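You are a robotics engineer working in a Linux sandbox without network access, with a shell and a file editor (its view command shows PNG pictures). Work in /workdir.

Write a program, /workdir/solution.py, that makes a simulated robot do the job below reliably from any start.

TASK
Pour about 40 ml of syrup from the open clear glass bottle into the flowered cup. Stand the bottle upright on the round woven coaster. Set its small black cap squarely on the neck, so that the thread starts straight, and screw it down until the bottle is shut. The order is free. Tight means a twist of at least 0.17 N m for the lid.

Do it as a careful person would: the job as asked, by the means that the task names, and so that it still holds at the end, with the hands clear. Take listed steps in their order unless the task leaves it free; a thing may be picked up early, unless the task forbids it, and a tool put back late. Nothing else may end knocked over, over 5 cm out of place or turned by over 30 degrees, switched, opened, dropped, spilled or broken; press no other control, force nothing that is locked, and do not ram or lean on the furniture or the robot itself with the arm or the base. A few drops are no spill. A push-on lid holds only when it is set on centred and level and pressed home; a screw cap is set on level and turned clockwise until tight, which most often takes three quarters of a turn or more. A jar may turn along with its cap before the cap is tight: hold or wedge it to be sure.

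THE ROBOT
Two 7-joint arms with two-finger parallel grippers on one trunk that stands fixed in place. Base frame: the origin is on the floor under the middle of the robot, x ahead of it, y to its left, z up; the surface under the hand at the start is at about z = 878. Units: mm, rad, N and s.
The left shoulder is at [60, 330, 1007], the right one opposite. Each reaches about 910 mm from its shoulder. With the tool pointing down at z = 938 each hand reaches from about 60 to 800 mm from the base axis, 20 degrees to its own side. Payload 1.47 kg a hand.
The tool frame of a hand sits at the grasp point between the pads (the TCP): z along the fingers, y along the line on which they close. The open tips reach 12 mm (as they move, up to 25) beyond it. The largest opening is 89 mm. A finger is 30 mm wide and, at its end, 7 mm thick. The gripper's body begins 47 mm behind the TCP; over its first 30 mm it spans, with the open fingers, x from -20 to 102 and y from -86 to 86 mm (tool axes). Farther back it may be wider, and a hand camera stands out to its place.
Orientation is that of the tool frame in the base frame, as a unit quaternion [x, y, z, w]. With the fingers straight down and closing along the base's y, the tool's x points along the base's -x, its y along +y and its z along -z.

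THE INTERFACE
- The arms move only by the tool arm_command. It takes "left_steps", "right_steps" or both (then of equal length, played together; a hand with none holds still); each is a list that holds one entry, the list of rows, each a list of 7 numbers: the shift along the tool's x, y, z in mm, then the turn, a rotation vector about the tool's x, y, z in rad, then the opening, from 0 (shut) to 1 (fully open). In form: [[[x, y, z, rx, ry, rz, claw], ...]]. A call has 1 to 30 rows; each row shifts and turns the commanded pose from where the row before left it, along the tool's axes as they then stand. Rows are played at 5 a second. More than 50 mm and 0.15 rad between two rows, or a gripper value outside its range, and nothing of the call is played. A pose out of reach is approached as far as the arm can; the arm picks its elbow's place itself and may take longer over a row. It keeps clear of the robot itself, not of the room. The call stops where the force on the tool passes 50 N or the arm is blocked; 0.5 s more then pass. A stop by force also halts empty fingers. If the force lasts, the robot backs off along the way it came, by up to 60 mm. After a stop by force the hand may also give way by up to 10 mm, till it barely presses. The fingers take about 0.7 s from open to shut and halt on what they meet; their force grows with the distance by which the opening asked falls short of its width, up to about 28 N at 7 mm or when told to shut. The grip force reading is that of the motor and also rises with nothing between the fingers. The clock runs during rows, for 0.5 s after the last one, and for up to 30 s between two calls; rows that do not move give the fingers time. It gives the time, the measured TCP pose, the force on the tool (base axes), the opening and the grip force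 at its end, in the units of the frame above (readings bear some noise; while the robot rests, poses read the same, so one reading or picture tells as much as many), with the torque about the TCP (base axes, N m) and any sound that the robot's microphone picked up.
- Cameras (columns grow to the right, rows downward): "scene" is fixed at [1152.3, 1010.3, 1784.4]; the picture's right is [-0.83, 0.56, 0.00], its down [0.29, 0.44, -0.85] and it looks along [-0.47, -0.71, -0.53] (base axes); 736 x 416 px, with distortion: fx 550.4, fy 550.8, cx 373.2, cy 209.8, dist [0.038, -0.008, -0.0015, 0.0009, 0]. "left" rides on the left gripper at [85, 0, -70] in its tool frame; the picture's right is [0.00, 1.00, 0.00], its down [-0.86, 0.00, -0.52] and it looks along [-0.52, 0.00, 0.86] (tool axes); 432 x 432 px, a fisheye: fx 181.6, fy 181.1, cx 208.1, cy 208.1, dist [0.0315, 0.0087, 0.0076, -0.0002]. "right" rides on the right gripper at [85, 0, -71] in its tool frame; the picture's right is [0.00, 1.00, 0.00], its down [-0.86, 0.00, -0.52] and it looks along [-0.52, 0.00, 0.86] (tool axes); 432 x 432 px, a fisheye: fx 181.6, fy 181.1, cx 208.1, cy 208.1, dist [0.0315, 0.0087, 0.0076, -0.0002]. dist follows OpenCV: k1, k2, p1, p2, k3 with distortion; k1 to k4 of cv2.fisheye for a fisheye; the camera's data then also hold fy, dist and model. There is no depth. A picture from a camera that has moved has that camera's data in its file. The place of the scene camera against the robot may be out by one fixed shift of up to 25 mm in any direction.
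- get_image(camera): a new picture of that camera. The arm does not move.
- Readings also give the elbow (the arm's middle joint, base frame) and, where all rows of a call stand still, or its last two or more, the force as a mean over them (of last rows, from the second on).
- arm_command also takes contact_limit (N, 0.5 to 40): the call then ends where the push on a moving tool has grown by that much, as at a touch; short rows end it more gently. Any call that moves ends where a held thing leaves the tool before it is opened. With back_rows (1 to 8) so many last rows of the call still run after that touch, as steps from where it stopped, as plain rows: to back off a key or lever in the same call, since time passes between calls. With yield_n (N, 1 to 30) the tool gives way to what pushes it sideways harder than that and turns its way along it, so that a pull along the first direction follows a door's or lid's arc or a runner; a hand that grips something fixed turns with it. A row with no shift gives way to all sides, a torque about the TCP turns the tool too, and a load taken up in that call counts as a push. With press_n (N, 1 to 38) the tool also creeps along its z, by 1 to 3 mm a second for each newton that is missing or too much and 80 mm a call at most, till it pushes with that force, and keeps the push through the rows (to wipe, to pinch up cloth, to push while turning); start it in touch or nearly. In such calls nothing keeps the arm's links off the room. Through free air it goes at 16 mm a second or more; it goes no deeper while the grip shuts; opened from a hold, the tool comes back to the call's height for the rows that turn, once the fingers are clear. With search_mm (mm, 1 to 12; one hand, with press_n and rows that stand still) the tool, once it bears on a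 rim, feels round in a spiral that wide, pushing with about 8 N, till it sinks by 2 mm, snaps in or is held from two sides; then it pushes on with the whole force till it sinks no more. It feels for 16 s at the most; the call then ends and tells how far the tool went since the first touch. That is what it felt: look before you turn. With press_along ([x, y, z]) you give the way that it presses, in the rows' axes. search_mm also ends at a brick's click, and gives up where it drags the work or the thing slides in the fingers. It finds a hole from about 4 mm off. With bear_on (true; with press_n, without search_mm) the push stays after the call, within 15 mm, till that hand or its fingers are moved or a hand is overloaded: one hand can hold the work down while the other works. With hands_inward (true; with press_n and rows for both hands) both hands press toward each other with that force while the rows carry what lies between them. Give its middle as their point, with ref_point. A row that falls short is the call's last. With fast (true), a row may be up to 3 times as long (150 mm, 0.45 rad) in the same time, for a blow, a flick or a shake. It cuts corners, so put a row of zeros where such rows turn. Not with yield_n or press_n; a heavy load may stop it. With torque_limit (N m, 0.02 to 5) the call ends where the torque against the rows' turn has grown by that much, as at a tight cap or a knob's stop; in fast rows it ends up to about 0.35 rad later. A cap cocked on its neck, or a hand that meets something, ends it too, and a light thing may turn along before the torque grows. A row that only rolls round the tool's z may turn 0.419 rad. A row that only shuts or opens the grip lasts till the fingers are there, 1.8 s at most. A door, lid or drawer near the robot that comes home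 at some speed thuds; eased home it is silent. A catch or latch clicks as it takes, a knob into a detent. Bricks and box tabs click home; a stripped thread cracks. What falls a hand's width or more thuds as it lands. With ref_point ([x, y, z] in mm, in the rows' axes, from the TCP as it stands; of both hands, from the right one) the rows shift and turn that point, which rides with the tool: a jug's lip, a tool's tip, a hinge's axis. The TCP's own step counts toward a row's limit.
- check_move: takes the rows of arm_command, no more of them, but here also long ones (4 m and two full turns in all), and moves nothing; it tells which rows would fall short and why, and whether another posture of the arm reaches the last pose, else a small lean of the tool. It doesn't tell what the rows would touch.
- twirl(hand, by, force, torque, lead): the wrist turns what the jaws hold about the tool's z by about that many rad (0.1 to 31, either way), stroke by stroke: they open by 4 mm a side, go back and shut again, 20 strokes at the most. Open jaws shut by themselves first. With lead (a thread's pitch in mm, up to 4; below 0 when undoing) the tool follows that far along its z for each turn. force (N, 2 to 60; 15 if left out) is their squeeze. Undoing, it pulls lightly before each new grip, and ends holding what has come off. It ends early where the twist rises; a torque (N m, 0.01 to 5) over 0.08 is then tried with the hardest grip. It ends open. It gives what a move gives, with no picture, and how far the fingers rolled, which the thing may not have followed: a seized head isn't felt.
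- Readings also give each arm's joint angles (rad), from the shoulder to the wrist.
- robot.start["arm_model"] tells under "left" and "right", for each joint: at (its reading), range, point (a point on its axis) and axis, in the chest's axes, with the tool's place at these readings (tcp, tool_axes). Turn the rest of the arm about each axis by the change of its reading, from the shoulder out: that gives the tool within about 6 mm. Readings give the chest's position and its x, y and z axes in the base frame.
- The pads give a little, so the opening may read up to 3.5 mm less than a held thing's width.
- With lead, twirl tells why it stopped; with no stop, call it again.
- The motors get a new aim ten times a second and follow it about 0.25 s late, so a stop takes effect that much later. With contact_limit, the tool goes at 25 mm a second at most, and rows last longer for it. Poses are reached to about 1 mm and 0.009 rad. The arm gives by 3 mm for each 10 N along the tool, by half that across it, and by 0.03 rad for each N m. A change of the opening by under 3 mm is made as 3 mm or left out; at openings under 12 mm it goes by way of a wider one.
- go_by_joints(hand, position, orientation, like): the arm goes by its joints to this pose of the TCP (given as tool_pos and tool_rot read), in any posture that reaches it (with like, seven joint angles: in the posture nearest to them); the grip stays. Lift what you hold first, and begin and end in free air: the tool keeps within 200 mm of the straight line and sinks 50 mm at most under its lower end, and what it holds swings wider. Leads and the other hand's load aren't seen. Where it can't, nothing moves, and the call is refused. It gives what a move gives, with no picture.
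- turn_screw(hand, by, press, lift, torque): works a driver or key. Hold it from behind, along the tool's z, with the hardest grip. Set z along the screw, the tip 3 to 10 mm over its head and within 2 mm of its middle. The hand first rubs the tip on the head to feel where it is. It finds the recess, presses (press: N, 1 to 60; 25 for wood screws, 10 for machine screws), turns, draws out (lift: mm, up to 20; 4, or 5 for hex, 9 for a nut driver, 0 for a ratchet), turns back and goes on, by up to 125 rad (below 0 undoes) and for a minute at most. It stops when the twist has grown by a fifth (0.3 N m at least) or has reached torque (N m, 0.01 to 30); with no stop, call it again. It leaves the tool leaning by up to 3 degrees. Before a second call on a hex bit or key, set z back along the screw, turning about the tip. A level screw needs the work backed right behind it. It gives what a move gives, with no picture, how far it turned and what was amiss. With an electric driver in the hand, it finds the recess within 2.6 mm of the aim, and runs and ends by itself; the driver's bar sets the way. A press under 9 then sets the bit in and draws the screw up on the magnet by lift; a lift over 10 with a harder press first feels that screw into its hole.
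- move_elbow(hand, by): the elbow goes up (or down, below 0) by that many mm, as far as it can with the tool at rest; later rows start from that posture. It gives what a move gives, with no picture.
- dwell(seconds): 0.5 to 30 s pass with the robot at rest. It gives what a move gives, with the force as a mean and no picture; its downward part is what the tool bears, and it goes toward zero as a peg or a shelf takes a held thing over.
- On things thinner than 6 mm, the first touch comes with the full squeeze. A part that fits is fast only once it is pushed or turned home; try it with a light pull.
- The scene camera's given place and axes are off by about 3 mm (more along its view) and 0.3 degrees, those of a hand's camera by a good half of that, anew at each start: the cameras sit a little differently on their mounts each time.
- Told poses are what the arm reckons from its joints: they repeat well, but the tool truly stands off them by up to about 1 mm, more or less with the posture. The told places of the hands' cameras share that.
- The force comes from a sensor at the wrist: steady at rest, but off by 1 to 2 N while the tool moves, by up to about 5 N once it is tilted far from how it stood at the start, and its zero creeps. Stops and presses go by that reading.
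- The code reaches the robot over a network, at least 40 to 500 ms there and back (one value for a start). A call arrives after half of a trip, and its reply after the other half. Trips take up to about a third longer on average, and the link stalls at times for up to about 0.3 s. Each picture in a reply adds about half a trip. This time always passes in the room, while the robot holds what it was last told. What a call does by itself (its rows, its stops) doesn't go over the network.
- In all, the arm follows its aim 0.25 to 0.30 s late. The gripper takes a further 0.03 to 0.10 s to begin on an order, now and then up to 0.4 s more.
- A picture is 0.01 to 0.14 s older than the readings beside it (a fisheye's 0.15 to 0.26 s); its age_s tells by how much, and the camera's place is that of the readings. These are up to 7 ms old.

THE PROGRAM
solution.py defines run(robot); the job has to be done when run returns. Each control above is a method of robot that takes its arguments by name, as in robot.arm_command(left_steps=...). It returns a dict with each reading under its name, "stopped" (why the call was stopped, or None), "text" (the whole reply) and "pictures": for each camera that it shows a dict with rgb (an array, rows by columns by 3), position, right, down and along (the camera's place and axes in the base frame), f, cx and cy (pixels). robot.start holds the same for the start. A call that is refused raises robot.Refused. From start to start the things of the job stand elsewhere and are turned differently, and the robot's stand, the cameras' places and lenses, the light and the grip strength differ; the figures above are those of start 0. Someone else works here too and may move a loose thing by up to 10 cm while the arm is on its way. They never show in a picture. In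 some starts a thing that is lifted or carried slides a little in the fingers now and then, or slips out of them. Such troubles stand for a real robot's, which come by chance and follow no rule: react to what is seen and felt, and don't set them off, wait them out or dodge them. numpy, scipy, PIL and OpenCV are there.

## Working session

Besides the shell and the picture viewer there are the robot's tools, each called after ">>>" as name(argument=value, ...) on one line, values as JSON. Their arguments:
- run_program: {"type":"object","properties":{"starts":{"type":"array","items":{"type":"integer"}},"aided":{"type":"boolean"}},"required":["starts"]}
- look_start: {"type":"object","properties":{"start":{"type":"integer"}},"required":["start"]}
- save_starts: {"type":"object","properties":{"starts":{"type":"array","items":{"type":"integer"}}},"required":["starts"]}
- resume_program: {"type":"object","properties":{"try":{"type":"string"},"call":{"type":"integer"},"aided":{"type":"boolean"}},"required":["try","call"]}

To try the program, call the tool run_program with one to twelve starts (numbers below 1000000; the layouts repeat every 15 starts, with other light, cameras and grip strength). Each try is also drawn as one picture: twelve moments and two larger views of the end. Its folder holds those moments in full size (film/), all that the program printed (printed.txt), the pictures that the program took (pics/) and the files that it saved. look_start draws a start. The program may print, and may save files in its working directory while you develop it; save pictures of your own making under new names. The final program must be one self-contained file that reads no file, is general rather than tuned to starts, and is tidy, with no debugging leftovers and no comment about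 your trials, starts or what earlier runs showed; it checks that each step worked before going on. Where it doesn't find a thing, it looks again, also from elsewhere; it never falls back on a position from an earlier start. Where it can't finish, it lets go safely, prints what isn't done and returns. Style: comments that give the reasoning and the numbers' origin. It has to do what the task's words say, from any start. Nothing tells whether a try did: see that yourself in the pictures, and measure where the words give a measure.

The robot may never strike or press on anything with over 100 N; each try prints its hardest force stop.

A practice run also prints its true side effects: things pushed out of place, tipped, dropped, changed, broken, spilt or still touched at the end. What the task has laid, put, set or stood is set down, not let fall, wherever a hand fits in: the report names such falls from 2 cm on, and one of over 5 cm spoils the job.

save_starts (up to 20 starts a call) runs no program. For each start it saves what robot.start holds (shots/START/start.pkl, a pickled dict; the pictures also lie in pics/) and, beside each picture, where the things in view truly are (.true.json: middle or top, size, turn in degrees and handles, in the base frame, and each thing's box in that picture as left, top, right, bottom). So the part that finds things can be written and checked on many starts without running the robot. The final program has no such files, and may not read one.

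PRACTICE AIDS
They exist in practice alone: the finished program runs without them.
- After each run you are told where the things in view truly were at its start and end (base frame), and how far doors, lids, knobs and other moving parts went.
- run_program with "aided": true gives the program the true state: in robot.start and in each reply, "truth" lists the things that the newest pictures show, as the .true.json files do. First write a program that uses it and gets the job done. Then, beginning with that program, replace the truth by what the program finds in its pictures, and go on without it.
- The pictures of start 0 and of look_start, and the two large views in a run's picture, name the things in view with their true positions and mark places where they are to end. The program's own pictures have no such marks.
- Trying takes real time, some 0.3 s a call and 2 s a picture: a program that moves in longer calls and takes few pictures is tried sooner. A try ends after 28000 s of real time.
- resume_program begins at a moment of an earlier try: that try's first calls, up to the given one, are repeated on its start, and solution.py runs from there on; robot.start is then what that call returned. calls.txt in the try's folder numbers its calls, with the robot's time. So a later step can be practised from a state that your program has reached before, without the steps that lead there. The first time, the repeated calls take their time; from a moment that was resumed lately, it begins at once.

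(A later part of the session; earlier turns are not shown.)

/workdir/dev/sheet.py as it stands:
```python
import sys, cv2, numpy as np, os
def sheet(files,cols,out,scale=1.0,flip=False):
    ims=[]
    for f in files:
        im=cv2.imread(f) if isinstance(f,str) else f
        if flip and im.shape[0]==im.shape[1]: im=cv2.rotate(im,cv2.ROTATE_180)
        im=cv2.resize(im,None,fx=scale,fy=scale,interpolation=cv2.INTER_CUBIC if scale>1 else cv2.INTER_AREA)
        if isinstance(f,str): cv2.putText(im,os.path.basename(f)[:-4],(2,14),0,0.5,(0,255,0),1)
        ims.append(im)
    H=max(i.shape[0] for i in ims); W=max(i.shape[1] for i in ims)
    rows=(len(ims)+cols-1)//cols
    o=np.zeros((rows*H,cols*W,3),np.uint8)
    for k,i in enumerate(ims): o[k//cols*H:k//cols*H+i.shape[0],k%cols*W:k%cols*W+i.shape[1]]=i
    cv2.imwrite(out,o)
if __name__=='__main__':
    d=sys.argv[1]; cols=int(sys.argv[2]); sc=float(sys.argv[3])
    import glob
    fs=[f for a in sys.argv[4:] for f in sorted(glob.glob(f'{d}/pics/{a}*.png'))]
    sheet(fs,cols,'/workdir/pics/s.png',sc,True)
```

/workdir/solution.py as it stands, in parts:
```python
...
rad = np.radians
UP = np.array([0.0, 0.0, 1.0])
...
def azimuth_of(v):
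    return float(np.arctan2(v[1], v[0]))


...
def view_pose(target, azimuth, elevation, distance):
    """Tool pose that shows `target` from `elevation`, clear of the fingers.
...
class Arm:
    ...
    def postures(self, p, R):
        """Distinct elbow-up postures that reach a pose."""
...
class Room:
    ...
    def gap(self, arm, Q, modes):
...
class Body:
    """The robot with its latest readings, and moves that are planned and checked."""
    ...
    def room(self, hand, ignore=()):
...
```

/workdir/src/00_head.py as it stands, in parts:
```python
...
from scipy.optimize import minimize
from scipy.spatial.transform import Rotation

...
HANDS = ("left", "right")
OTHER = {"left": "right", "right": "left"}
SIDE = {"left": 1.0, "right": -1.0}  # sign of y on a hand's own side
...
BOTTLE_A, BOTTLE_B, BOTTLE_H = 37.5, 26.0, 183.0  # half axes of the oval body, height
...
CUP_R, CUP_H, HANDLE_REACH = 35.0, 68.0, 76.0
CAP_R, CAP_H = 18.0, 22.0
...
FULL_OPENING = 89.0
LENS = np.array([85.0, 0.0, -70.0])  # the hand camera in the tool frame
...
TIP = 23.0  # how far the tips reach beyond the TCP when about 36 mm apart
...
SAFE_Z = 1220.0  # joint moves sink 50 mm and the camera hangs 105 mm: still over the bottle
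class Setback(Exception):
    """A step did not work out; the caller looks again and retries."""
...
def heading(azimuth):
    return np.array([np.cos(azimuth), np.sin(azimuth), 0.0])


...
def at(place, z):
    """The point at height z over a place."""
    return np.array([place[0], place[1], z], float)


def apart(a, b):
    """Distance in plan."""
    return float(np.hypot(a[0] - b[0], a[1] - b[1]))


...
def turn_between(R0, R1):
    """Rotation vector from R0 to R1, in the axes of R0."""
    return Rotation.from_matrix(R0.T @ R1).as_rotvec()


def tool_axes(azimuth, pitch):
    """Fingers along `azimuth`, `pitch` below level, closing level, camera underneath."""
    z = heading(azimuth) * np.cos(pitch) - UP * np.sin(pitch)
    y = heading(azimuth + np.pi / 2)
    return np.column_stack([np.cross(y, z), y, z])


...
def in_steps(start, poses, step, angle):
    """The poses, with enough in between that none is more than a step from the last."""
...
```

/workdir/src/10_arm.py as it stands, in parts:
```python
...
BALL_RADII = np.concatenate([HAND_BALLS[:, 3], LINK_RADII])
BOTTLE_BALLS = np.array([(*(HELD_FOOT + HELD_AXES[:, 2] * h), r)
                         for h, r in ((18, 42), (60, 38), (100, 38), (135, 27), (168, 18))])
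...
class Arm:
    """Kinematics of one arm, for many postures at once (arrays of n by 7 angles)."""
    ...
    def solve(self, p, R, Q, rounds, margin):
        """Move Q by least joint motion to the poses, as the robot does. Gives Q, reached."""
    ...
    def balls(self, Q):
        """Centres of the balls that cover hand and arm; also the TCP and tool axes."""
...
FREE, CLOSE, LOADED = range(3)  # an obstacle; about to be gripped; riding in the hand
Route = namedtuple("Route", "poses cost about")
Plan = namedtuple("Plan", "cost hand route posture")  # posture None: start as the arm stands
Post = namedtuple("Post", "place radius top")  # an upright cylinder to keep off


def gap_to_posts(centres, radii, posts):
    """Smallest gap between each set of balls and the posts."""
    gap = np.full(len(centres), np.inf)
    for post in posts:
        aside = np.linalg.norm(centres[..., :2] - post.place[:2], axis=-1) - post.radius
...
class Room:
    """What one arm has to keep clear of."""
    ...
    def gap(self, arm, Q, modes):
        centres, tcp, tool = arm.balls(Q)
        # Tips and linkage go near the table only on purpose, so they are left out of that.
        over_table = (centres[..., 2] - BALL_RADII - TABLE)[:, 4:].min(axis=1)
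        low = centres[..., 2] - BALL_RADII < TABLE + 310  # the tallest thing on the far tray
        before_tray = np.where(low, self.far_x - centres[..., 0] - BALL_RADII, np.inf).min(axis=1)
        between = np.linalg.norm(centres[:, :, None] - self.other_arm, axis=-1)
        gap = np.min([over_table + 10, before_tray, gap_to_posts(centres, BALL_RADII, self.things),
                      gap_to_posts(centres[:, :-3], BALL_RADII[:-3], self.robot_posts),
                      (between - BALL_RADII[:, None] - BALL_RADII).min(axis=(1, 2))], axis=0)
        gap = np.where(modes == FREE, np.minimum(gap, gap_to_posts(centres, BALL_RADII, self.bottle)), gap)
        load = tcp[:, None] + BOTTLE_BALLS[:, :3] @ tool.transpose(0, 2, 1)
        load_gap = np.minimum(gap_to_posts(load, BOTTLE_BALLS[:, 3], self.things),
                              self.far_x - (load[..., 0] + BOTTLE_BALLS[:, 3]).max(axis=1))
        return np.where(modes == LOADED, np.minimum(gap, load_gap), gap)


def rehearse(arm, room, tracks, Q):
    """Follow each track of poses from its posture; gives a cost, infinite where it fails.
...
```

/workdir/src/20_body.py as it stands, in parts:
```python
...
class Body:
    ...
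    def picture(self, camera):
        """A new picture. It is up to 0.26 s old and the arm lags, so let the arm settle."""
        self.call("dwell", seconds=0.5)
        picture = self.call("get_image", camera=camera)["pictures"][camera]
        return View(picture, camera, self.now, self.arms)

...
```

View /workdir/pics/s.png

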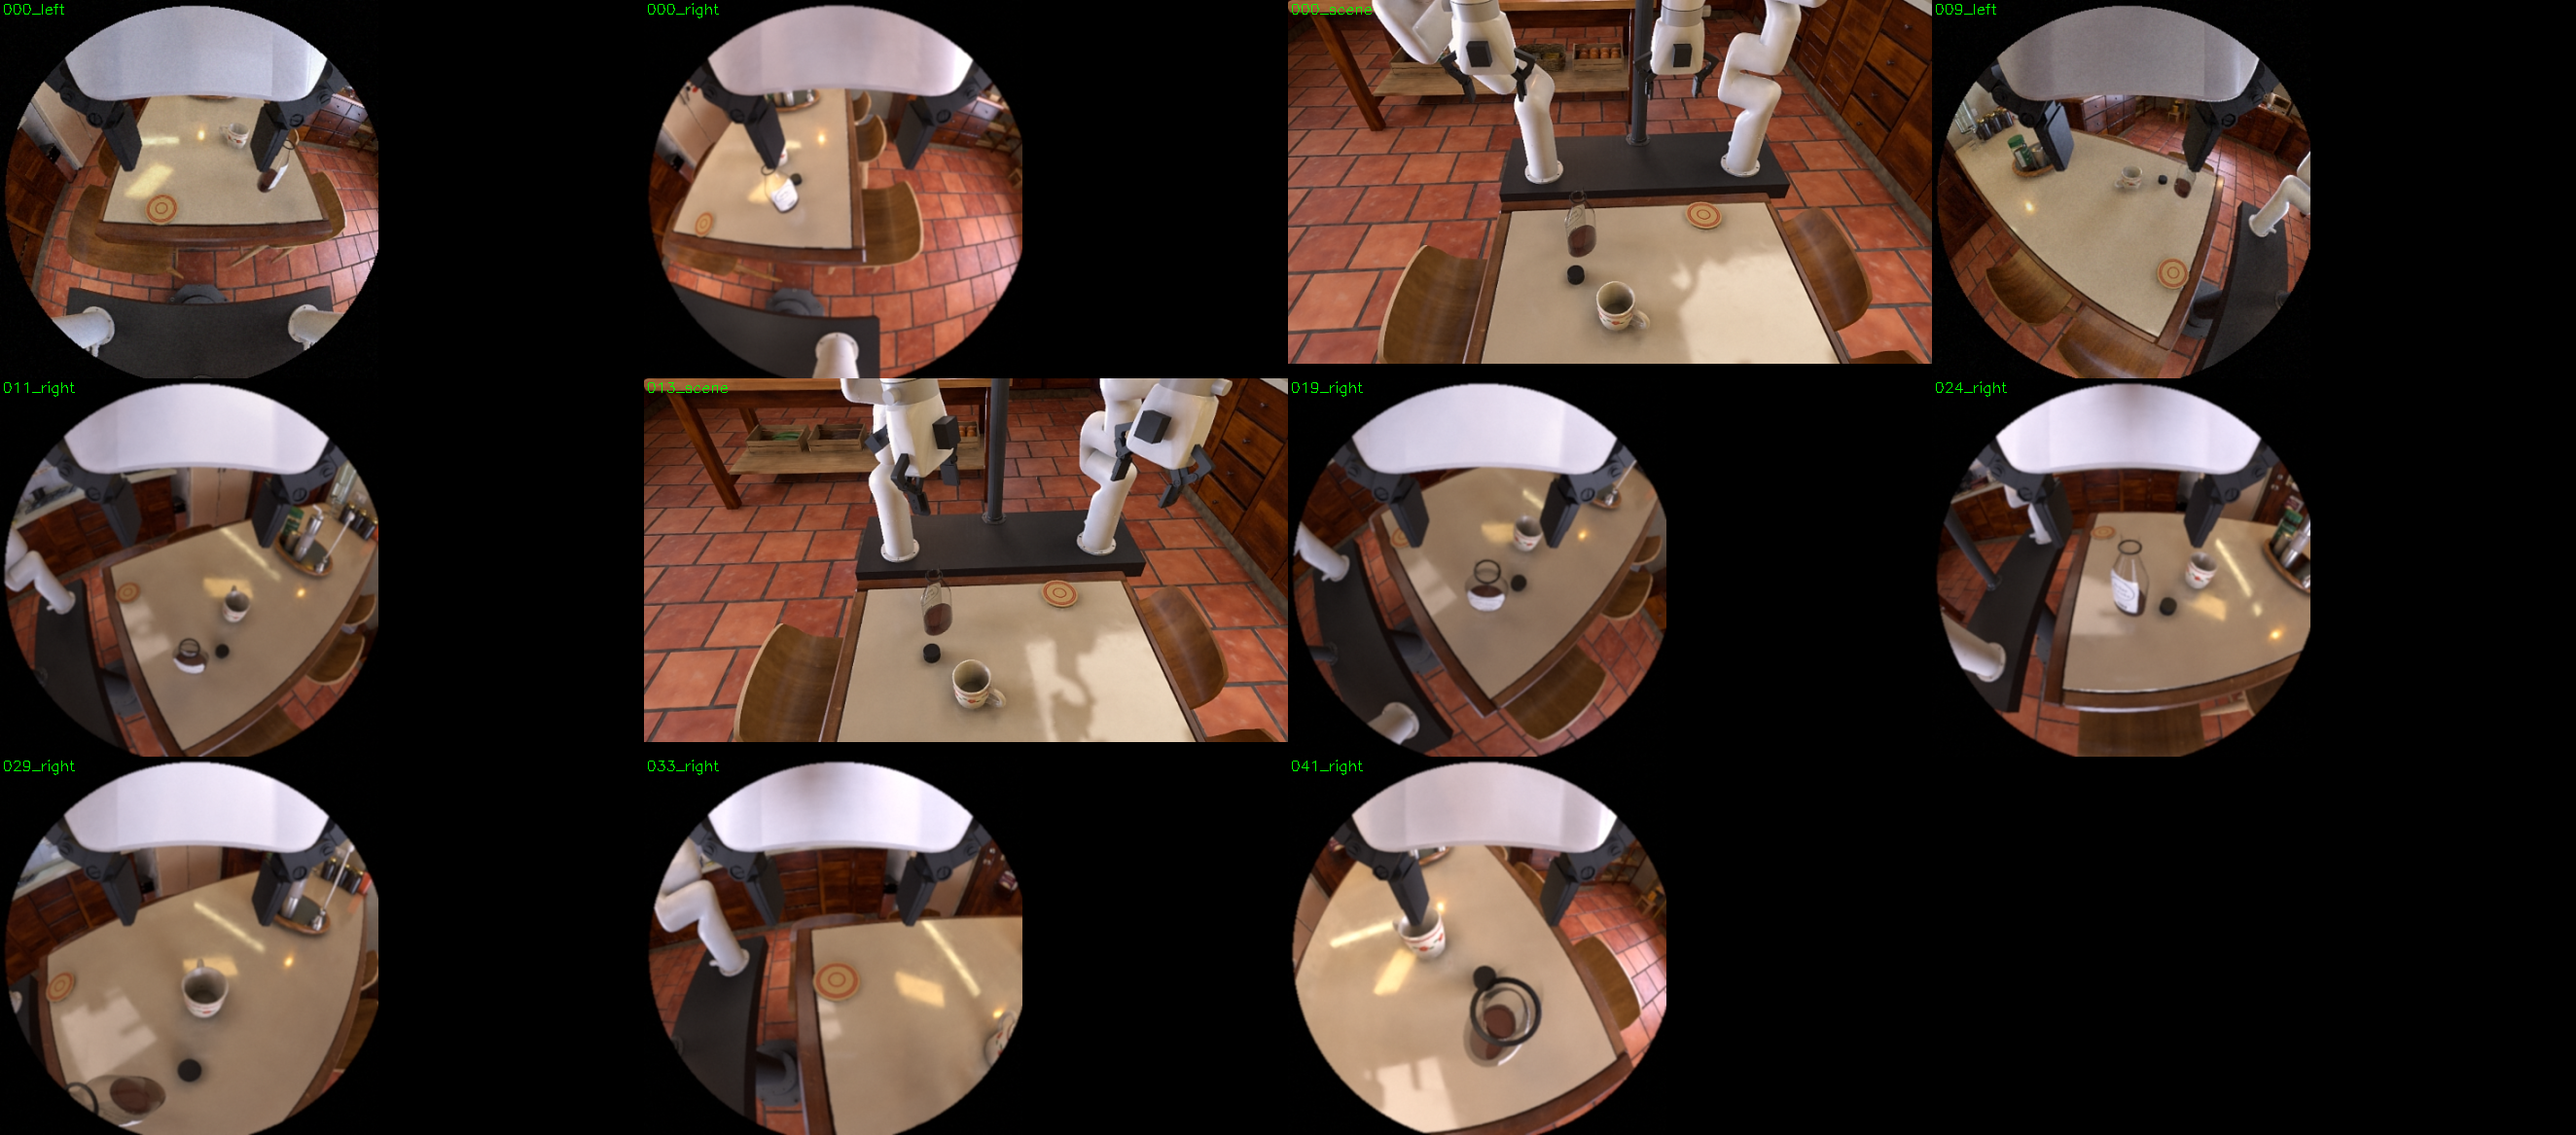

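```bash
cd /workdir && cat > dev/t5.py <<'E'
import pickle,sys,time
exec(open('solution.py').read())
class R: pass
r=R(); r.start=pickle.load(open('shots/0/start.pkl','rb'))
b=Body(r)
bot=np.array([902,121,880.])
b.places={'bottle':bot}
arm=b.arms['left']; az=azimuth_of(bot-arm.shoulder)
for e in (75,65,55,45,35):
  for o in (-50,-35,-20,0,20):
    p,Rr=view_pose(bot+UP*30,az+rad(o),rad(e),330)
    Q=arm.postures(p,Rr)
    g=b.room('left').gap(arm,np.array(Q),np.zeros(len(Q),int)) if Q else []
    print(e,o,p.round(),len(Q),np.round(g))
E
python3 dev/t5.py
```

```text
75 -50 [ 897.  131. 1148.] 0 []
75 -35 [ 895.  129. 1148.] 0 []
75 -20 [ 893.  127. 1148.] 0 []
75 0 [ 891.  124. 1148.] 0 []
75 20 [ 891.  120. 1148.] 0 []
65 -50 [ 879.  168. 1142.] 0 []
65 -35 [ 868.  160. 1142.] 0 []
65 -20 [ 859.  150. 1142.] 0 []
65 0 [ 851.  134. 1142.] 0 []
65 20 [ 850.  116. 1142.] 0 []
55 -50 [ 862.  203. 1130.] 0 []
55 -35 [ 842.  190. 1130.] 0 []
55 -20 [ 826.  172. 1130.] 0 []
55 0 [ 813.  143. 1130.] 0 []
55 20 [ 811.  111. 1130.] 0 []
45 -50 [ 846.  236. 1110.] 0 []
45 -35 [ 818.  218. 1110.] 0 []
45 -20 [ 796.  193. 1110.] 0 []
45 0 [ 777.  152. 1110.] 0 []
45 20 [ 774.  107. 1110.] 0 []
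35 -50 [ 831.  266. 1085.] 0 []
35 -35 [ 796.  243. 1085.] 2 [92. 92.]
35 -20 [ 768.  211. 1085.] 2 [126. 126.]
35 0 [ 746.  160. 1085.] 2 [126. 102.]
35 20 [ 742.  104. 1085.] 2 [ 88. 126.]
```

```bash
cd /workdir && ls runs/003_start6/pics runs/004_start6/pics runs/005_start6/pics runs/007_start6/pics | grep -v json | tr '\n' ' '; cat dev/t3.py; cat runs/004_start6/printed.txt | head -60
```

```text
runs/003_start6/pics: 000_left.png 000_right.png 000_scene.png  runs/004_start6/pics: 000_left.png 000_right.png 000_scene.png 008_left.png 013_left.png 018_left.png 021_right.png 025_right.png 026_scene.png 027_left.png 030_right.png 040_right.png 050_right.png 060_right.png 071_right.png 081_right.png 091_right.png 101_right.png 110_right.png 120_right.png 130_right.png 139_right.png 146_right.png 147_scene.png 148_left.png 151_left.png 152_right.png  runs/005_start6/pics: 000_left.png 000_right.png 000_scene.png 010_left.png 014_right.png 016_right.png 018_right.png 022_right.png 024_right.png 025_scene.png 027_right.png 030_right.png 032_right.png 035_right.png 038_right.png 040_right.png 041_scene.png  runs/007_start6/pics: 039_right.png 043_right.png 046_right.png 049_right.png 051_right.png 053_right.png import sys; sys.path.insert(0,'/workdir/dev')
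from geo import *
from base import *
def unroll(pic,c,yaw,a,b,back,z0=-5,z1=60,res=0.125):
    t=np.radians(np.linspace(-80,80,200)); z=np.arange(z1,z0,-res)
    x=(a if back else -a)*np.cos(t); y=-b*np.sin(t)
    P=np.array(c)+x[None,:,None]*hv(yaw)+y[None,:,None]*hv(yaw+np.pi/2)+z[:,None,None]*UP
    uv=project(pic,P).astype(np.float32)
    im=cv2.remap(pic['rgb'],uv[...,0],uv[...,1],cv2.INTER_CUBIC)[:,:,::-1]
    im=(255*(im/255.)**0.7).astype(np.uint8).copy()
    for zz in range(0,z1,5):
        yy=int((z1-zz)/res); cv2.line(im,(0,yy),(8,yy),(0,255,0),1); cv2.line(im,(95,yy),(105,yy),(0,255,0),1); cv2.putText(im,str(zz),(9,yy+4),0,0.35,(0,255,0),1)
    return im
if __name__=='__main__':
  out=[]
  for f,c,yaw in (('runs/004_start6/pics/008_left.png',[494,-184,880],-52),('runs/004_start6/pics/151_left.png',[779,284,994-91.3],-60),('runs/002_start13/pics/018_right.png',[681,-244,880],3),('runs/002_start13/pics/011_right.png',[681,-244,880],3)):
    pic=loadpic(f)
    out+=[unroll(pic,c,np.radians(yaw),36,24.5,bk) for bk in (0,1)]
  cv2.imwrite('pics/s.png',np.hstack(out))
t=6.1 joints right at [ 300.1 -560.2 1250. ] q [-1.19 -0.32  0.3   1.5   0.1   1.94  2.27] like None None
t=10.6 joints left at [ 423.   -93.3 1079.6] q [ 1.69 -0.12 -0.66  2.05  2.32 -0.21  0.81] like [ 1.7  -0.12 -0.68  2.03  2.41 -0.21  0.71] None
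t=13.4 left at [ 490.6 -180.7  970.3] err [-0.32 -0.64  0.3 ] rot [ 0.11  0.14 -0.03] q [ 1.02  0.37 -0.1   1.74  2.68  0.02  0.51] F [0.4, 2.5, -0.9] w 88.8
grip left 0 52.4 28.0 [0.3, 2.6, -0.6] None
    table 21.2 [0.39, 2.69, -0.67] 52.4
t=22.7 left at [ 491.8 -180.   995.4] err [0.88 0.06 0.4 ] rot [-0.15  0.03 -0.43] q [ 0.93  0.34  0.01  1.72  2.58 -0.04  0.57] F [0.6, 2.7, -3.3] w 52.4
    air 25.5 [0.38, 2.6, -3.73] 52.4
every row is in reach
t=32.4 left at [773.5 288.4 995.2] err [-2.78  1.18  0.2 ] rot [-0.02 -0.43  0.28] q [-0.2   0.75 -0.02  1.19  1.13  1.28  1.3 ] F [1.5, 2.1, -3.9] w 52.4
    up 35.2 [1.16, 2.51, -3.83] 52.4
t=38.9 joints right at [ 668.8   97.4 1050.1] q [ 0.67  0.89 -0.4   0.64  0.62  1.37  2.29] like [ 0.68  0.91 -0.46  0.61  0.67  1.39  2.28] None
t=44.0 left at [759.4 266.6 969. ] err [ 0.25 -0.2  -0.4 ] rot [-0.15  0.33 -0.29] q [ 0.05  0.45  0.15  1.72  1.76  0.01 -0.3 ] F [-0.9, 2.4, -3.3] w 52.1
    ref 47.8 [-0.49, 2.18, -3.38] 52.1
t=50.2 left at [759.3 267.5 975. ] err [-0.11  0.39  0.39] rot [0.16 0.08 0.08] q [ 0.25  0.45 -0.09  1.66  2.25  0.03 -0.79] F [-0.8, 2.2, -3.6] w 52.1
    82 51.9 [-0.67, 2.24, -3.51] 52.1
    82 54.0 [-0.66, 2.25, -3.51] 52.1
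    82 55.7 [-0.67, 2.25, -3.51] 52.1
    82 57.5 [-0.68, 2.24, -3.51] 52.1
t=58.9 left at [759.3 267.  968.8] err [ 0.15  0.2  -0.6 ] rot [ 0.07 -0.14  0.05] q [-0.02  0.46  0.24  1.69  1.85 -0.03 -0.42] F [-0.9, 2.5, -3.9] w 52.1
    ref 62.6 [-0.48, 2.02, -3.39] 52.1
poured N 82 -0.01
t=64.5 left at [759.7 266.2 977.6] err [ 0.45 -0.72  0.76] rot [ 0.01  0.02 -0.08] q [ 0.32  0.46 -0.18  1.65  2.41  0.05 -0.96] F [-0.7, 2.3, -3.6] w 52.1
    85 66.2 [-0.68, 2.28, -3.44] 52.1
    85 68.3 [-0.69, 2.27, -3.43] 52.1
    85 70.0 [-0.69, 2.27, -3.43] 52.1
    85 71.8 [-0.69, 2.25, -3.43] 52.1
t=73.2 left at [758.8 267.2 969.1] err [-0.35  0.4  -0.3 ] rot [-0.32 -0.05  0.12] q [-0.12  0.47  0.36  1.68  1.87 -0.07 -0.47] F [-0.2, 1.9, -3.6] w 52.1
    ref 76.9 [-0.57, 1.96, -3.38] 52.1
poured N 85 0.0
t=78.7 left at [758.9 267.2 978.5] err [-0.14  0.52  0.19] rot [0.05 0.18 0.  ] q [ 0.36  0.46 -0.23  1.65  2.52  0.06 -1.08] F [-0.8, 2.0, -3.5] w 52.1
    87 80.4 [-0.74, 2.22, -3.59] 52.1
    87 82.5 [-0.76, 2.24, -3.58] 52.1
    87 84.2 [-0.76, 2.23, -3.6] 52.1
    87 86.0 [-0.74, 2.22, -3.58] 52.1
t=87.5 left at [758.8 267.  969.6] err [-0.35  0.2   0.2 ] rot [ 0.28 -0.16  0.34] q [-0.16  0.49  0.42  1.66  1.92 -0.1  -0.55] F [-0.6, 2.2, -3.4] w 52.1
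    ref 91.2 [-0.57, 1.97, -3.48] 52.1
poured N 87 -0.1
t=93.1 left at [759.5 267.5 979.4] err [ 0.73  1.15 -0.37] rot [-0.08 -0.08 -0.06] q [ 0.41  0.46 -0.3   1.66  2.6   0.09 -1.17] F [-0.7, 2.0, -3.6] w 52.1
    89 94.8 [-0.68, 2.18, -3.44] 52.1
    89 96.9 [-0.64, 2.16, -3.45] 52.1
    89 98.6 [-0.64, 2.16, -3.46] 52.1
    89 100.3 [-0.63, 2.18, -3.47] 52.1
t=102.1 left at [759.4 266.9 969.5] err [0.25 0.1  0.1 ] rot [-0.16 -0.07 -0.37] q [-0.18  0.49  0.45  1.67  1.86 -0.09 -0.5 ] F [-0.3, 2.2, -3.2] w 52.1
    ref 105.9 [-0.48, 2.07, -3.38] 52.1
poured N 89 0.0
t=107.9 left at [758.5 266.6 981.1] err [-0.1   0.45  0.6 ] rot [-0.01  0.1   0.16] q [ 0.45  0.46 -0.35  1.67  2.64  0.09 -1.21] F [-0.6, 2.3, -3.5] w 52.1
    90 109.6 [-0.63, 2.08, -3.57] 52.1
    90 111.6 [-0.64, 2.08, -3.59] 52.1
    90 113.4 [-0.65, 2.07, -3.59] 52.1
    90 115.1 [-0.63, 2.08, -3.58] 52.1
t=117.6 left at [759.6 268.  969.4] err [ 0.45  1.2  -0.  ] rot [ 0.15 -0.14 -0.09] q [-0.2   0.5   0.47  1.65  1.92 -0.11 -0.57] F [-0.7, 2.2, -3.5] w 52.1
    ref 121.4 [-0.58, 1.99, -3.42] 52.1
poured N 90 -0.04
t=124.2 left at [757.8 265.1 982.7] err [-0.62 -0.84  0.58] rot [-0.18  0.15  0.12] q [ 0.47  0.46 -0.38  1.67  2.68  0.1  -1.24] F [-0.9, 2.0, -3.5] w 52.1
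    91 125.9 [-0.75, 2.1, -3.39] 52.1
    91 128.0 [-0.73, 2.1, -3.39] 52.1
    91 129.8 [-0.76, 2.1, -3.38] 52.1
    91 131.5 [-0.78, 2.1, -3.37] 52.1
t=133.3 left at [759.5 267.1 970.5] err [0.35 0.3  1.1 ] rot [ 0.13 -0.22  0.09] q [-0.16  0.49  0.42  1.66  1.91 -0.09 -0.54] F [-0.2, 1.9, -3.3] w 52.1
    ref 137.0 [-0.57, 1.88, -3.39] 52.1
```

```bash
cd /workdir && python3 dev/sheet.py runs/004_start6 4 0.9 008 018 148_l 151
```

```text
(no output)
```

View /workdir/pics/s.png

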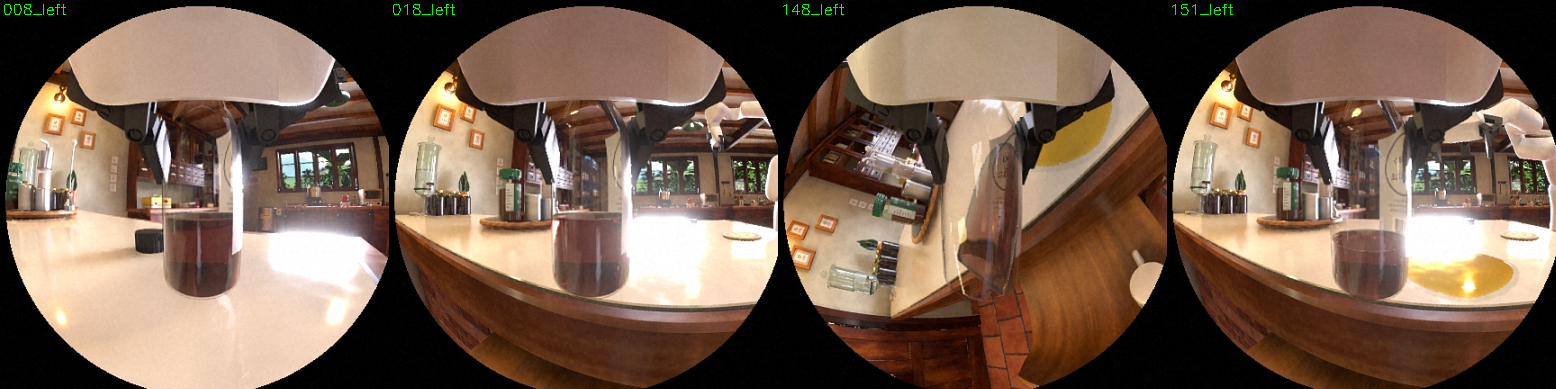

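```bash
cd /workdir && python3 - <<'E'
import pickle
s,log=pickle.load(open('runs/008_start1/log.pkl','rb'))
print([k for k in s.keys()])
print({k:(v if k!='rgb' else v.shape) for k,v in s['pictures']['left'].items()})
for t in s['truth']: print(t)
for n,tag,kw,r in log[:12]: print(n,tag,r.get('time'),r.get('stopped'), r['text'][:150].replace('\n',' | '))
E
cat runs/007_start6/printed.txt | cut -c1-420 | tail -32
```

```text
['stopped', 'text', 'time', 'left_tool_pos', 'left_tool_rot', 'left_contact_force', 'left_wrist_torque', 'left_grip_width', 'left_finger_force', 'left_joint angles', 'left_elbow', 'right_tool_pos', 'right_tool_rot', 'right_contact_force', 'right_wrist_torque', 'right_grip_width', 'right_finger_force', 'right_joint angles', 'right_elbow', 'chest position', 'chest axes', 'truth', 'pictures', 'arm_model']
{'position': array([ 235.1,   20.1, 1243.7]), 'right': array([ 1.1e-03,  1.0e+00, -3.0e-04]), 'down': array([ 0.8554, -0.0009,  0.518 ]), 'along': array([ 5.180e-01, -8.000e-04, -8.554e-01]), 'f': 181.6, 'cx': 208.1, 'cy': 208.1, 'fy': 181.1, 'dist': array([ 0.0315,  0.0087,  0.0076, -0.0002]), 'model': 'fisheye', 'age_s': 0.235, 'rgb': (432, 432, 3)}
{'name': 'syrup bottle', 'centre': [497.0, -187.0, 971.0], 'size': [75.0, 52.0, 183.0], 'yaw': -42.0, 'tilt': 0, 'foot_top_z': [880.0, 1063.0]}
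{'name': 'floral cup', 'centre': [685.0, -104.0, 914.0], 'size': [109.0, 70.0, 68.0], 'yaw': 57.0, 'tilt': 0, 'foot_top_z': [880.0, 948.0], 'handles': [[711.0, -64.0, 919.0]]}
{'name': 'woven coaster', 'centre': [415.0, 110.0, 883.0], 'size': [92.0, 92.0, 6.0], 'yaw': -76.0, 'tilt': 0, 'foot_top_z': [880.0, 886.0]}
{'name': 'lid', 'centre': [580.0, -200.0, 891.0], 'size': [36.0, 36.0, 22.0], 'yaw': -90.0, 'tilt': 0, 'foot_top_z': [880.0, 902.0]}
arm_command survey 1.1 None time: 1.1 | left_tool_pos: [319.6, 20.6, 1219.5] | left_tool_rot: [0.001, 1.0, -0.001, 0.001] | left_contact_force: [0.6, -0.3, 0.1] | left_wrist_torque: [0.0
go_by_joints survey 7.2 None time: 7.2 | left_tool_pos: [520.1, 170.0, 1250.0] | left_tool_rot: [0.496, 0.864, -0.043, 0.076] | left_contact_force: [-0.4, 0.2, 0.1] | left_wrist_torque: [
check_move survey None None every row is in reach
go_by_joints survey 13.5 None time: 13.5 | left_tool_pos: [520.0, 169.9, 1250.1] | left_tool_rot: [0.496, 0.864, -0.043, 0.076] | left_contact_force: [0.2, 0.3, 0.3] | left_wrist_torque: [
check_move survey None None every row is in reach
dwell survey 14.8 None time: 14.8 | left_tool_pos: [519.9, 169.9, 1250.1] | left_tool_rot: [0.496, 0.864, -0.043, 0.076] | left_contact_force: [0.3, 0.3, 0.3] | left_mean force: [0.
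get_image survey None None taken
dwell survey 16.0 None time: 16.0 | left_tool_pos: [520.0, 169.9, 1250.1] | left_tool_rot: [0.496, 0.864, -0.043, 0.076] | left_contact_force: [0.1, 0.3, 0.3] | left_mean force: [0.
get_image survey None None taken
dwell survey 17.3 None time: 17.3 | left_tool_pos: [520.0, 169.9, 1250.2] | left_tool_rot: [0.496, 0.864, -0.043, 0.076] | left_contact_force: [0.1, 0.3, 0.3] | left_mean force: [0.
get_image survey None None taken
check_move survey None None every row is in reach
grip right 0.62 55.7 0.1 [0.2, -0.3, 0.1] None
t=69.0 right at [ 514.4   22.7 1077.1] err [-0.6 -1.3  0.1] rot [-0.   -0.   -0.26] q [-1.68 -0.87  1.57  1.19  0.9   1.81  1.24] F [0.1, -0.2, -0.3] w 55.7
   truth lid ([516.0, 24.0, 1063.0], 125.0, 0, [1052.0, 1074.0]) ([515.0, 23.0, 978.0], -85.0)
{'stopped': 'the twist at the wrist rose to the torque asked for', 'time': 91.6, 'left_mean force': [1.53, 2.27, -3.65], 'left_wrist_torque': [-0.24, 0.12, -0.21], 'left_grip_width': 52.4, 'right_tool_pos': [515.9, 23.5, 1076.7], 'right_tool_rot': [-0.697, 0.717, -0.002, -0.001], 'right_contact_force': [0.0, -0.1, 0.1], 'right_mean force': [0.05, -0.09, 0.1], 'right_wrist_torque': [0.03, -0.01, -0.01], 'right_grip_wi
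   truth lid ([516.0, 23.0, 1062.0], 33.0, 0, [1051.0, 1073.0]) ([515.0, 23.0, 978.0], -85.0)
grip right 0 35.3 27.5 [-0.2, -0.2, 0.4] None
{'stopped': 'stopped in row 3 (right hand): the torque grew by the amount asked; the commanded pose is now the measured one', 'time': 95.2, 'left_wrist_torque': [-0.24, 0.15, -0.03], 'left_grip_width': 52.4, 'right_tool_pos': [515.9, 23.6, 1076.6], 'right_tool_rot': [-0.687, 0.727, -0.001, -0.001], 'right_contact_force': [-0.1, -0.1, 0.2], 'right_wrist_torque': [0.05, 0.01, -0.18], 'right_grip_width': 35.3, 'right_fi
   truth lid ([516.0, 23.0, 1062.0], 31.0, 0, [1051.0, 1073.0]) ([516.0, 23.0, 978.0], -85.0)
{'stopped': 'stopped in row 4 (right hand): the torque grew by the amount asked; the commanded pose is now the measured one', 'time': 96.9, 'left_wrist_torque': [-0.27, 0.16, -0.02], 'left_grip_width': 52.4, 'right_tool_pos': [515.7, 24.2, 1076.5], 'right_tool_rot': [-0.671, 0.742, -0.002, -0.001], 'right_contact_force': [-0.6, -0.2, 0.2], 'right_wrist_torque': [0.05, 0.02, -0.22], 'right_grip_width': 35.3, 'right_fi
   truth lid ([516.0, 24.0, 1062.0], 29.0, 0, [1051.0, 1073.0]) ([516.0, 24.0, 978.0], -86.0)
{'stopped': 'stopped in row 4 (right hand): the torque grew by the amount asked; the commanded pose is now the measured one', 'time': 98.7, 'left_wrist_torque': [-0.21, 0.12, 0.03], 'left_grip_width': 52.4, 'right_tool_pos': [515.8, 24.1, 1076.7], 'right_tool_rot': [-0.653, 0.757, -0.002, -0.001], 'right_contact_force': [0.1, -0.1, 0.4], 'right_wrist_torque': [0.04, -0.01, -0.26], 'right_grip_width': 35.3, 'right_fin
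   truth lid ([516.0, 24.0, 1062.0], 26.0, 0, [1051.0, 1073.0]) ([516.0, 24.0, 978.0], -87.0)
grip right 0.62 55.2 0.1 [-0.2, -0.3, 0.1] None
   truth lid ([516.0, 24.0, 1061.0], 26.0, 0, [1050.0, 1073.0]) ([516.0, 24.0, 977.0], -88.0)
```

```bash
cd /workdir && cat > src/30_view.py <<'E'


# ====================================================================== pictures

class View:
    """A picture of a hand's fisheye camera, with what the robot itself hides left out."""

    def __init__(self, picture, tool_pose, opening, balls):
        self.lens = np.array(picture["position"], float)
        self.axes = np.array([picture["right"], picture["down"], picture["along"]], float)
        self.focal = np.array([picture["f"], picture["fy"]])
        self.middle = np.array([picture["cx"], picture["cy"]])
        self.dist = np.array(picture["dist"], float)
        self.tool_pose = tool_pose
        self.raw = picture["rgb"].astype(np.float32)
        self.rgb = np.where(self.hidden(opening, balls)[..., None], np.float32(np.nan), self.raw)

    def image_radius(self, angle):
        """The fisheye's law: distance from the middle, in focal lengths."""
        return angle * np.polyval([*self.dist[::-1], 1.0], angle ** 2)

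    def hidden(self, opening, balls):
        rows, columns = np.indices(self.raw.shape[:2])
        flat = (np.dstack([columns, rows]) - self.middle) / self.focal
        radius = np.linalg.norm(flat, axis=2) + 1e-9
        angles = np.linspace(0, 1.5, 200)
        angle = np.interp(radius, self.image_radius(angles), angles)
        rays = np.dstack([flat * (np.sin(angle) / radius)[..., None], np.cos(angle)]) @ self.axes
        hidden = radius > 1.13  # the edge of the image circle
        # The own hand: follow each ray to the near and the far face of the fingers.
        own = rays @ self.tool_pose[1]
        for face in (17.0, 0.0, -17.0):
            reach = (LENS[0] - face) / np.maximum(-own[..., 0], 1e-3)
            aside, ahead = np.abs(own[..., 1] * reach), LENS[2] + own[..., 2] * reach
            finger = (aside > opening / 2 - 4) & (aside < opening / 2 + 18 + np.maximum(-ahead, 0)) & (ahead < TIP + 3)
            hidden |= finger | (ahead < -33)
        for *centre, r in balls:
            to_ball = centre - self.lens
            hidden |= rays @ to_ball > np.sqrt(max(to_ball @ to_ball - r * r, 0))
        return hidden

    def sample(self, points, masked=True):
        """Colours at a 2-D array of points; NaN where they cannot be seen."""
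        local = (points - self.lens) @ self.axes.T
        off = np.linalg.norm(local[..., :2], axis=-1) + 1e-9
        scale = self.image_radius(np.minimum(np.arctan2(off, local[..., 2]), 1.5)) / off
        pixels = (self.middle + self.focal * local[..., :2] * scale[..., None]).astype(np.float32)
        return cv2.remap(self.rgb if masked else self.raw, pixels, None, cv2.INTER_LINEAR, borderValue=(np.nan,) * 3)


def grid(x_range, y_range, step, z):
    """Points of a level plane, indexed by x and y."""
    x, y = np.meshgrid(np.arange(*x_range, step), np.arange(*y_range, step), indexing="ij")
    return np.dstack([x, y, np.full(x.shape, float(z))])


def patch(centre, half, step, z):
    return grid((centre[0] - half, centre[0] + half), (centre[1] - half, centre[1] + half), step, z)
E
cat > dev/t6.py <<'E'
import pickle,sys,time
for f in ('00_head','10_arm','30_view'): exec(open(f'src/{f}.py').read())
s,log=pickle.load(open('runs/008_start1/log.pkl','rb'))
arms={h:Arm(s['arm_model'][h],np.array(s['chest position']),np.array(s['chest axes'])) for h in HANDS}
now=s; out=[]
for n,tag,kw,r in log:
    if 'left_tool_pos' in r: now=r
    if n=='get_image' and kw['camera']!='scene':
        h=kw['camera']; pose=(np.array(now[h+'_tool_pos']),Rotation.from_quat(now[h+'_tool_rot']).as_matrix())
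        o=OTHER[h]; balls=np.column_stack([arms[o].balls(np.array([now[o+'_joint angles']]))[0][0],BALL_RADII])
        t=time.time(); v=View(r['pictures'][h],pose,now[h+'_grip_width'],balls); print(time.time()-t)
        im=v.raw.copy(); m=np.isnan(v.rgb[...,0]); im[m]=im[m]*0.6+np.array([0,70,0])
        out.append(cv2.rotate(im[:,:,::-1].astype(np.uint8),cv2.ROTATE_180))
cv2.imwrite('pics/s.png',np.hstack([out[0],out[1],out[4]]))
E
python3 dev/t6.py
```

```text
0.059594154357910156
0.04772305488586426
0.028795480728149414
0.02658677101135254
0.02548813819885254
0.026776552200317383
0.025306224822998047
```

View /workdir/pics/s.png

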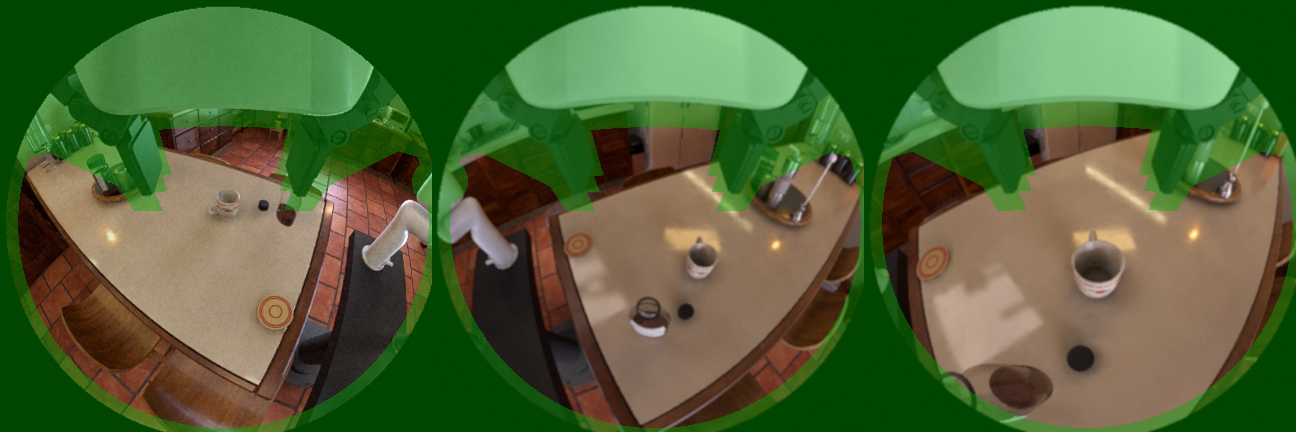

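```bash
cd /workdir && python3 - <<'E'
import re
s=open('src/30_view.py').read()
s=s.replace('''        hidden = radius > 1.13  # the edge of the image circle''','''        hidden = radius > 1.17  # the edge of the image circle''')
s=s.replace('''        for face in (17.0, 0.0, -17.0):
            reach = (LENS[0] - face) / np.maximum(-own[..., 0], 1e-3)
            aside, ahead = np.abs(own[..., 1] * reach), LENS[2] + own[..., 2] * reach
            finger = (aside > opening / 2 - 4) & (aside < opening / 2 + 18 + np.maximum(-ahead, 0)) & (ahead < TIP + 3)
''','''        tip = np.interp(opening, (50, FULL_OPENING), (TIP, 12)) + 2  # they draw back as they open
        for face in (16.0, 8.0, 0.0, -8.0, -16.0):
            reach = (LENS[0] - face) / np.maximum(-own[..., 0], 1e-3)
            aside, ahead = np.abs(own[..., 1] * reach) - opening / 2, LENS[2] + own[..., 2] * reach
            finger = (aside > -3) & (aside < 13 + 0.7 * np.maximum(-ahead, 0)) & (ahead < tip)
''')
open('src/30_view.py','w').write(s)

s=open('src/10_arm.py').read()
s=s.replace('''        between = np.linalg.norm(centres[:, :, None] - self.other_arm, axis=-1)
''','''        between = cdist(centres.reshape(-1, 3), self.other_arm[:, :3]) - self.other_arm[:, 3]
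''').replace('''(between - BALL_RADII[:, None] - BALL_RADII).min(axis=(1, 2))], axis=0)''','''(between.min(axis=1).reshape(len(Q), -1) - BALL_RADII).min(axis=1)], axis=0)''')
open('src/10_arm.py','w').write(s)
s=open('src/00_head.py').read()
s=s.replace('from scipy.spatial.transform','from scipy.spatial.distance import cdist\nfrom scipy.spatial.transform')
open('src/00_head.py','w').write(s)
E
cat > src/20_body.py <<'E'


# ======================================================================== motion

class Body:
    """The robot with its latest readings, and moves that are planned and checked."""

    def __init__(self, robot):
        self.robot, self.now = robot, robot.start
        chest, axes = np.array(self.now["chest position"]), np.array(self.now["chest axes"])
        self.arms = {h: Arm(robot.start["arm_model"][h], chest, axes) for h in HANDS}
        self.claw = {h: 1.0 for h in HANDS}
        self.places = {}  # name -> where the thing was last seen standing
        self.carrier = None  # the hand that has lifted the bottle
        self.far_x = 940.0  # the tray of tall condiments stands beyond what the arms can grip

    # ---- readings

    def call(self, control, **arguments):
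        reply = getattr(self.robot, control)(**arguments)
        if "left_tool_pos" in reply:
            self.now = reply
        return reply

    def pose(self, hand):
        return np.array(self.now[hand + "_tool_pos"]), Rotation.from_quat(self.now[hand + "_tool_rot"]).as_matrix()

    def azimuth(self, hand):
        """Where the fingers point in plan (for a hand that closes level)."""
        return azimuth_of(self.pose(hand)[1][:, 1]) - np.pi / 2

    def joints(self, hand):
        return np.array(self.now[hand + "_joint angles"])

    def width(self, hand):
        return self.now[hand + "_grip_width"]

    def picture(self, hand):
        """A new picture. It is up to 0.26 s old and the arm lags, so let the arm settle."""
        self.call("dwell", seconds=0.5)
        picture = self.call("get_image", camera=hand)["pictures"][hand]
        return View(picture, self.pose(hand), self.width(hand), self.balls(OTHER[hand]))

    # ---- planning

    def balls(self, hand, ahead=()):
        """Balls (x, y, z, radius) that cover an arm and its load, now and along the poses ahead."""
        arm, Q = self.arms[hand], [self.joints(hand)[None]]
        for p, R, *_ in in_steps(self.pose(hand), ahead, 50.0, 0.3):
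            Q.append(arm.solve(p, R, Q[-1], 8, 0.02)[0])
        centres, tcp, tool = arm.balls(np.vstack(Q))
        balls = np.dstack([centres, np.tile(BALL_RADII, (len(Q), 1))])
        if self.carrier == hand:
            load = tcp[:, None] + BOTTLE_BALLS[:, :3] @ tool.transpose(0, 2, 1)
            balls = np.hstack([balls, np.dstack([load, np.tile(BOTTLE_BALLS[:, 3], (len(Q), 1))])])
        return balls.reshape(-1, 4)

    def posts(self, *names):
        return [Post(self.places[name], radius, self.places[name][2] + height)
                for name in names if name in self.places for radius, height in OUTLINES[name]]

    def plans(self, hand, routes, any_posture, ignore=(), others_way=()):
        """The workable ways to follow one of the routes, cheapest first.

        With `any_posture` a route begins with a joint move to its first pose, which
        must be high up; otherwise it begins where the tool is. The things named in
        `ignore` are no obstacles; the other hand needs room for the poses `others_way`."""
        arm, q_now = self.arms[hand], self.joints(hand)
        options, tracks, known = [], [], {}
        for route in routes:
            if any_posture:
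                first = route.poses[0]
                key = tuple(np.round(np.append(first[0], first[1]), 3))
                if key not in known:
                    known[key] = arm.postures(*first[:2])
                postures = known[key]
            else:
                first, postures = self.pose(hand), [None]
            if postures:
                options += [(route, q) for q in postures]
                tracks += [in_steps(first[:2], route.poses, 35.0, 0.16)] * len(postures)
        if not options:
            return []
        robot_posts = [Post(a.shoulder, 65, a.shoulder[2] + 60) for a in self.arms.values()] + [MAST]
        room = Room(self.posts(*({"cup", "cap"} - set(ignore))), self.posts(*({"bottle"} - set(ignore))),
                    robot_posts, self.balls(OTHER[hand], others_way), self.far_x)
        starts = np.array([q_now if q is None else q for _, q in options])
        costs = rehearse(arm, room, tracks, starts) + 0.1 * np.abs(starts - q_now).max(axis=1)
        plans = [Plan(cost + route.cost, hand, route, q) for cost, (route, q) in zip(costs, options) if cost < np.inf]
        return sorted(plans, key=lambda plan: plan.cost)

    def shortlist(self, hand, routes, count, ignore=()):
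        """What the cheapest routes that work in some posture are about, each once."""
        chosen = {}
        for plan in self.plans(hand, routes, True, ignore):
            chosen.setdefault(id(plan.route.about), plan.route.about)
        return list(chosen.values())[:count]

    def in_reach(self, hand, poses):
        """Ask the robot whether it can follow the poses from where it is."""
        rows = self.rows(hand, poses, 1000.0, 1.6)[:30]
        return "fall short" not in self.call("check_move", **{hand + "_steps": [rows]})["text"]

    def begin(self, plans):
        """Take up the cheapest plan that the robot also finds in reach; gives its route."""
        for plan in sorted(plans, key=lambda plan: plan.cost)[:8]:
            if plan.posture is not None and not self.swing(plan.hand, *plan.route.poses[0][:2], plan.posture):
                continue
            if self.in_reach(plan.hand, plan.route.poses):
                return plan.route
            if plan.posture is not None:  # the arm has moved, so plans from where it stood are void
                return self.begin([p for p in plans if p.posture is not None and p.cost > plan.cost])
        raise Setback("no clear way for the arm")

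    # ---- moves

    def rows(self, hand, poses, step, angle):
        p0, R0 = self.pose(hand)
        rows = []
        for p, R, *_ in in_steps((p0, R0), poses, step, angle):
            rows.append([*map(float, R0.T @ (p - p0)), *map(float, turn_between(R0, R)), self.claw[hand]])
            p0, R0 = p, R
        return rows

    def still(self, hand, n):
        return [[0.0] * 6 + [self.claw[hand]]] * n

    def play(self, hand, rows, **options):
        """Play rows, 30 a call. Gives why they were stopped, or None."""
        for first in range(0, len(rows), 30):
            stopped = self.call("arm_command", **{hand + "_steps": [rows[first:first + 30]]}, **options)["stopped"]
            if stopped and "left the tool" in stopped:
                raise Setback(f"what the {hand} hand held slipped out")
            if stopped:
                return stopped
        return None

    def move(self, hand, poses, step=40.0, angle=0.13):
        """Follow the poses, at `step` and `angle` a row, and check the arrival."""
        stopped = self.play(hand, self.rows(hand, poses, step, angle))
        p, R = self.pose(hand)
        if stopped or np.linalg.norm(p - poses[-1][0]) > 6 or np.linalg.norm(turn_between(R, poses[-1][1])) > 0.04:
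            raise Setback(f"the {hand} hand did not arrive ({stopped or 'out of reach'})")

    def shift(self, hand, by, step=20.0):
        p, R = self.pose(hand)
        self.move(hand, [(p + by, R)], step)

    def lower(self, hand, depth, force, step=2.0):
        """Creep down until something pushes back. Tells whether it did."""
        p, R = self.pose(hand)
        return bool(self.play(hand, self.rows(hand, [(p - depth * UP, R)], step, 0.05), contact_limit=force))

    def grip(self, hand, opening):
        """Open or shut the fingers to `opening` mm; gives the width they stop at."""
        self.claw[hand] = float(np.clip(opening / FULL_OPENING, 0, 1))
        self.play(hand, self.still(hand, 1))
        return self.width(hand)

    def rise(self, hand):
        """Lift an empty hand to where joint moves are safe, drawing in if it is stretched."""
        p, R = self.pose(hand)
        if p[2] > SAFE_Z - 30:
            return
        inward = -heading(azimuth_of(p - self.arms[hand].shoulder))
        routes = [Route([(at(p + inward * d, SAFE_Z), R, FREE)], abs(d) / 100, None) for d in (0, 60, 120, 200, -60)]
        plans = self.plans(hand, routes, False)
        self.play(hand, self.rows(hand, (plans[0].route if plans else routes[1]).poses, 40.0, 0.13))

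    def swing(self, hand, p, R, posture):
        """Joint move of an empty hand to a high pose. Tells whether it got there."""
        self.rise(hand)
        try:
            self.call("go_by_joints", hand=hand, position=p.tolist(),
                      orientation=Rotation.from_matrix(R).as_quat().tolist(), like=posture.tolist())
        except self.robot.Refused:
            return False
        return np.linalg.norm(self.pose(hand)[0] - p) < 10

    def go_to_one_of(self, hand, options, others_way=()):
        """Bring an empty hand to the best of the options (position, axes, cost)."""
        direct = [Route([(p, R, FREE)], cost, None) for p, R, cost in options]
        from_above = [Route([(at(p, max(p[2], SAFE_Z)), R, FREE), (p, R, FREE)], cost + 0.7, None)
                      for p, R, cost in options]
        route = self.begin(self.plans(hand, direct, False, others_way=others_way)
                           + self.plans(hand, from_above, True, others_way=others_way))
        self.move(hand, route.poses[-1:])

    def take_vantage(self, hand, target, distance, azimuth, others_way=()):
        """Point the camera at `target`: steeply and along `azimuth`, as far as the sight is clear."""
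        balls = self.balls(OTHER[hand], others_way)
        posts = [post for post in self.posts("bottle", "cup") if apart(post.place, target) > 20]
        options = []
        for elevation, aside in product((62, 50, 38, 27), (0, 25, -25, 50, -50, 80, -80)):
            p, R = view_pose(target, azimuth + rad(aside), rad(elevation), distance)
            sight = np.linspace(p + R @ LENS, target, 12)
            gap = min((cdist(sight[:-1], balls[:, :3]) - balls[:, 3]).min(), gap_to_posts(sight[None], 0, posts)[0])
            options.append((p, R, (62 - elevation) / 15 + abs(aside) / 40 + np.clip(25 - gap, 0, 40) / 6))
        self.go_to_one_of(hand, options, others_way)

    def park(self, hand):
        """Put an empty hand out of the other's way, high on its own side."""
        side, p = SIDE[hand], self.pose(hand)[0]
        if side * p[1] < 380 or p[0] > 420 or p[2] < SAFE_Z - 30:
            spot = np.array([380.0, side * 400, SAFE_Z + 30])
            self.go_to_one_of(hand, [(spot, tool_axes(-side * rad(a), rad(75)), 0.0) for a in (20, 50, 80)])
E
python3 - <<'E'
s=open('/workdir/src/10_arm.py').read()
s=s.replace('''Post = namedtuple("Post", "place radius top")  # an upright cylinder to keep off
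''','''Post = namedtuple("Post", "place radius top")  # an upright cylinder to keep off
MAST = Post(np.array([60.0, 0.0]), 45, 3000)  # between the robot's shoulders
OUTLINES = {  # radius and height of the posts that stand for a thing
    "bottle": ((BOTTLE_A, 120), (25, BOTTLE_H + 10)),
    "cup": ((CUP_R + 6, CUP_H + 2), (HANDLE_REACH, CUP_H - 6)),  # the handle may point anywhere
    "cap": ((CAP_R + 4, CAP_H),)}
''')
open('/workdir/src/10_arm.py','w').write(s)
E
```

```text
(no output)
```

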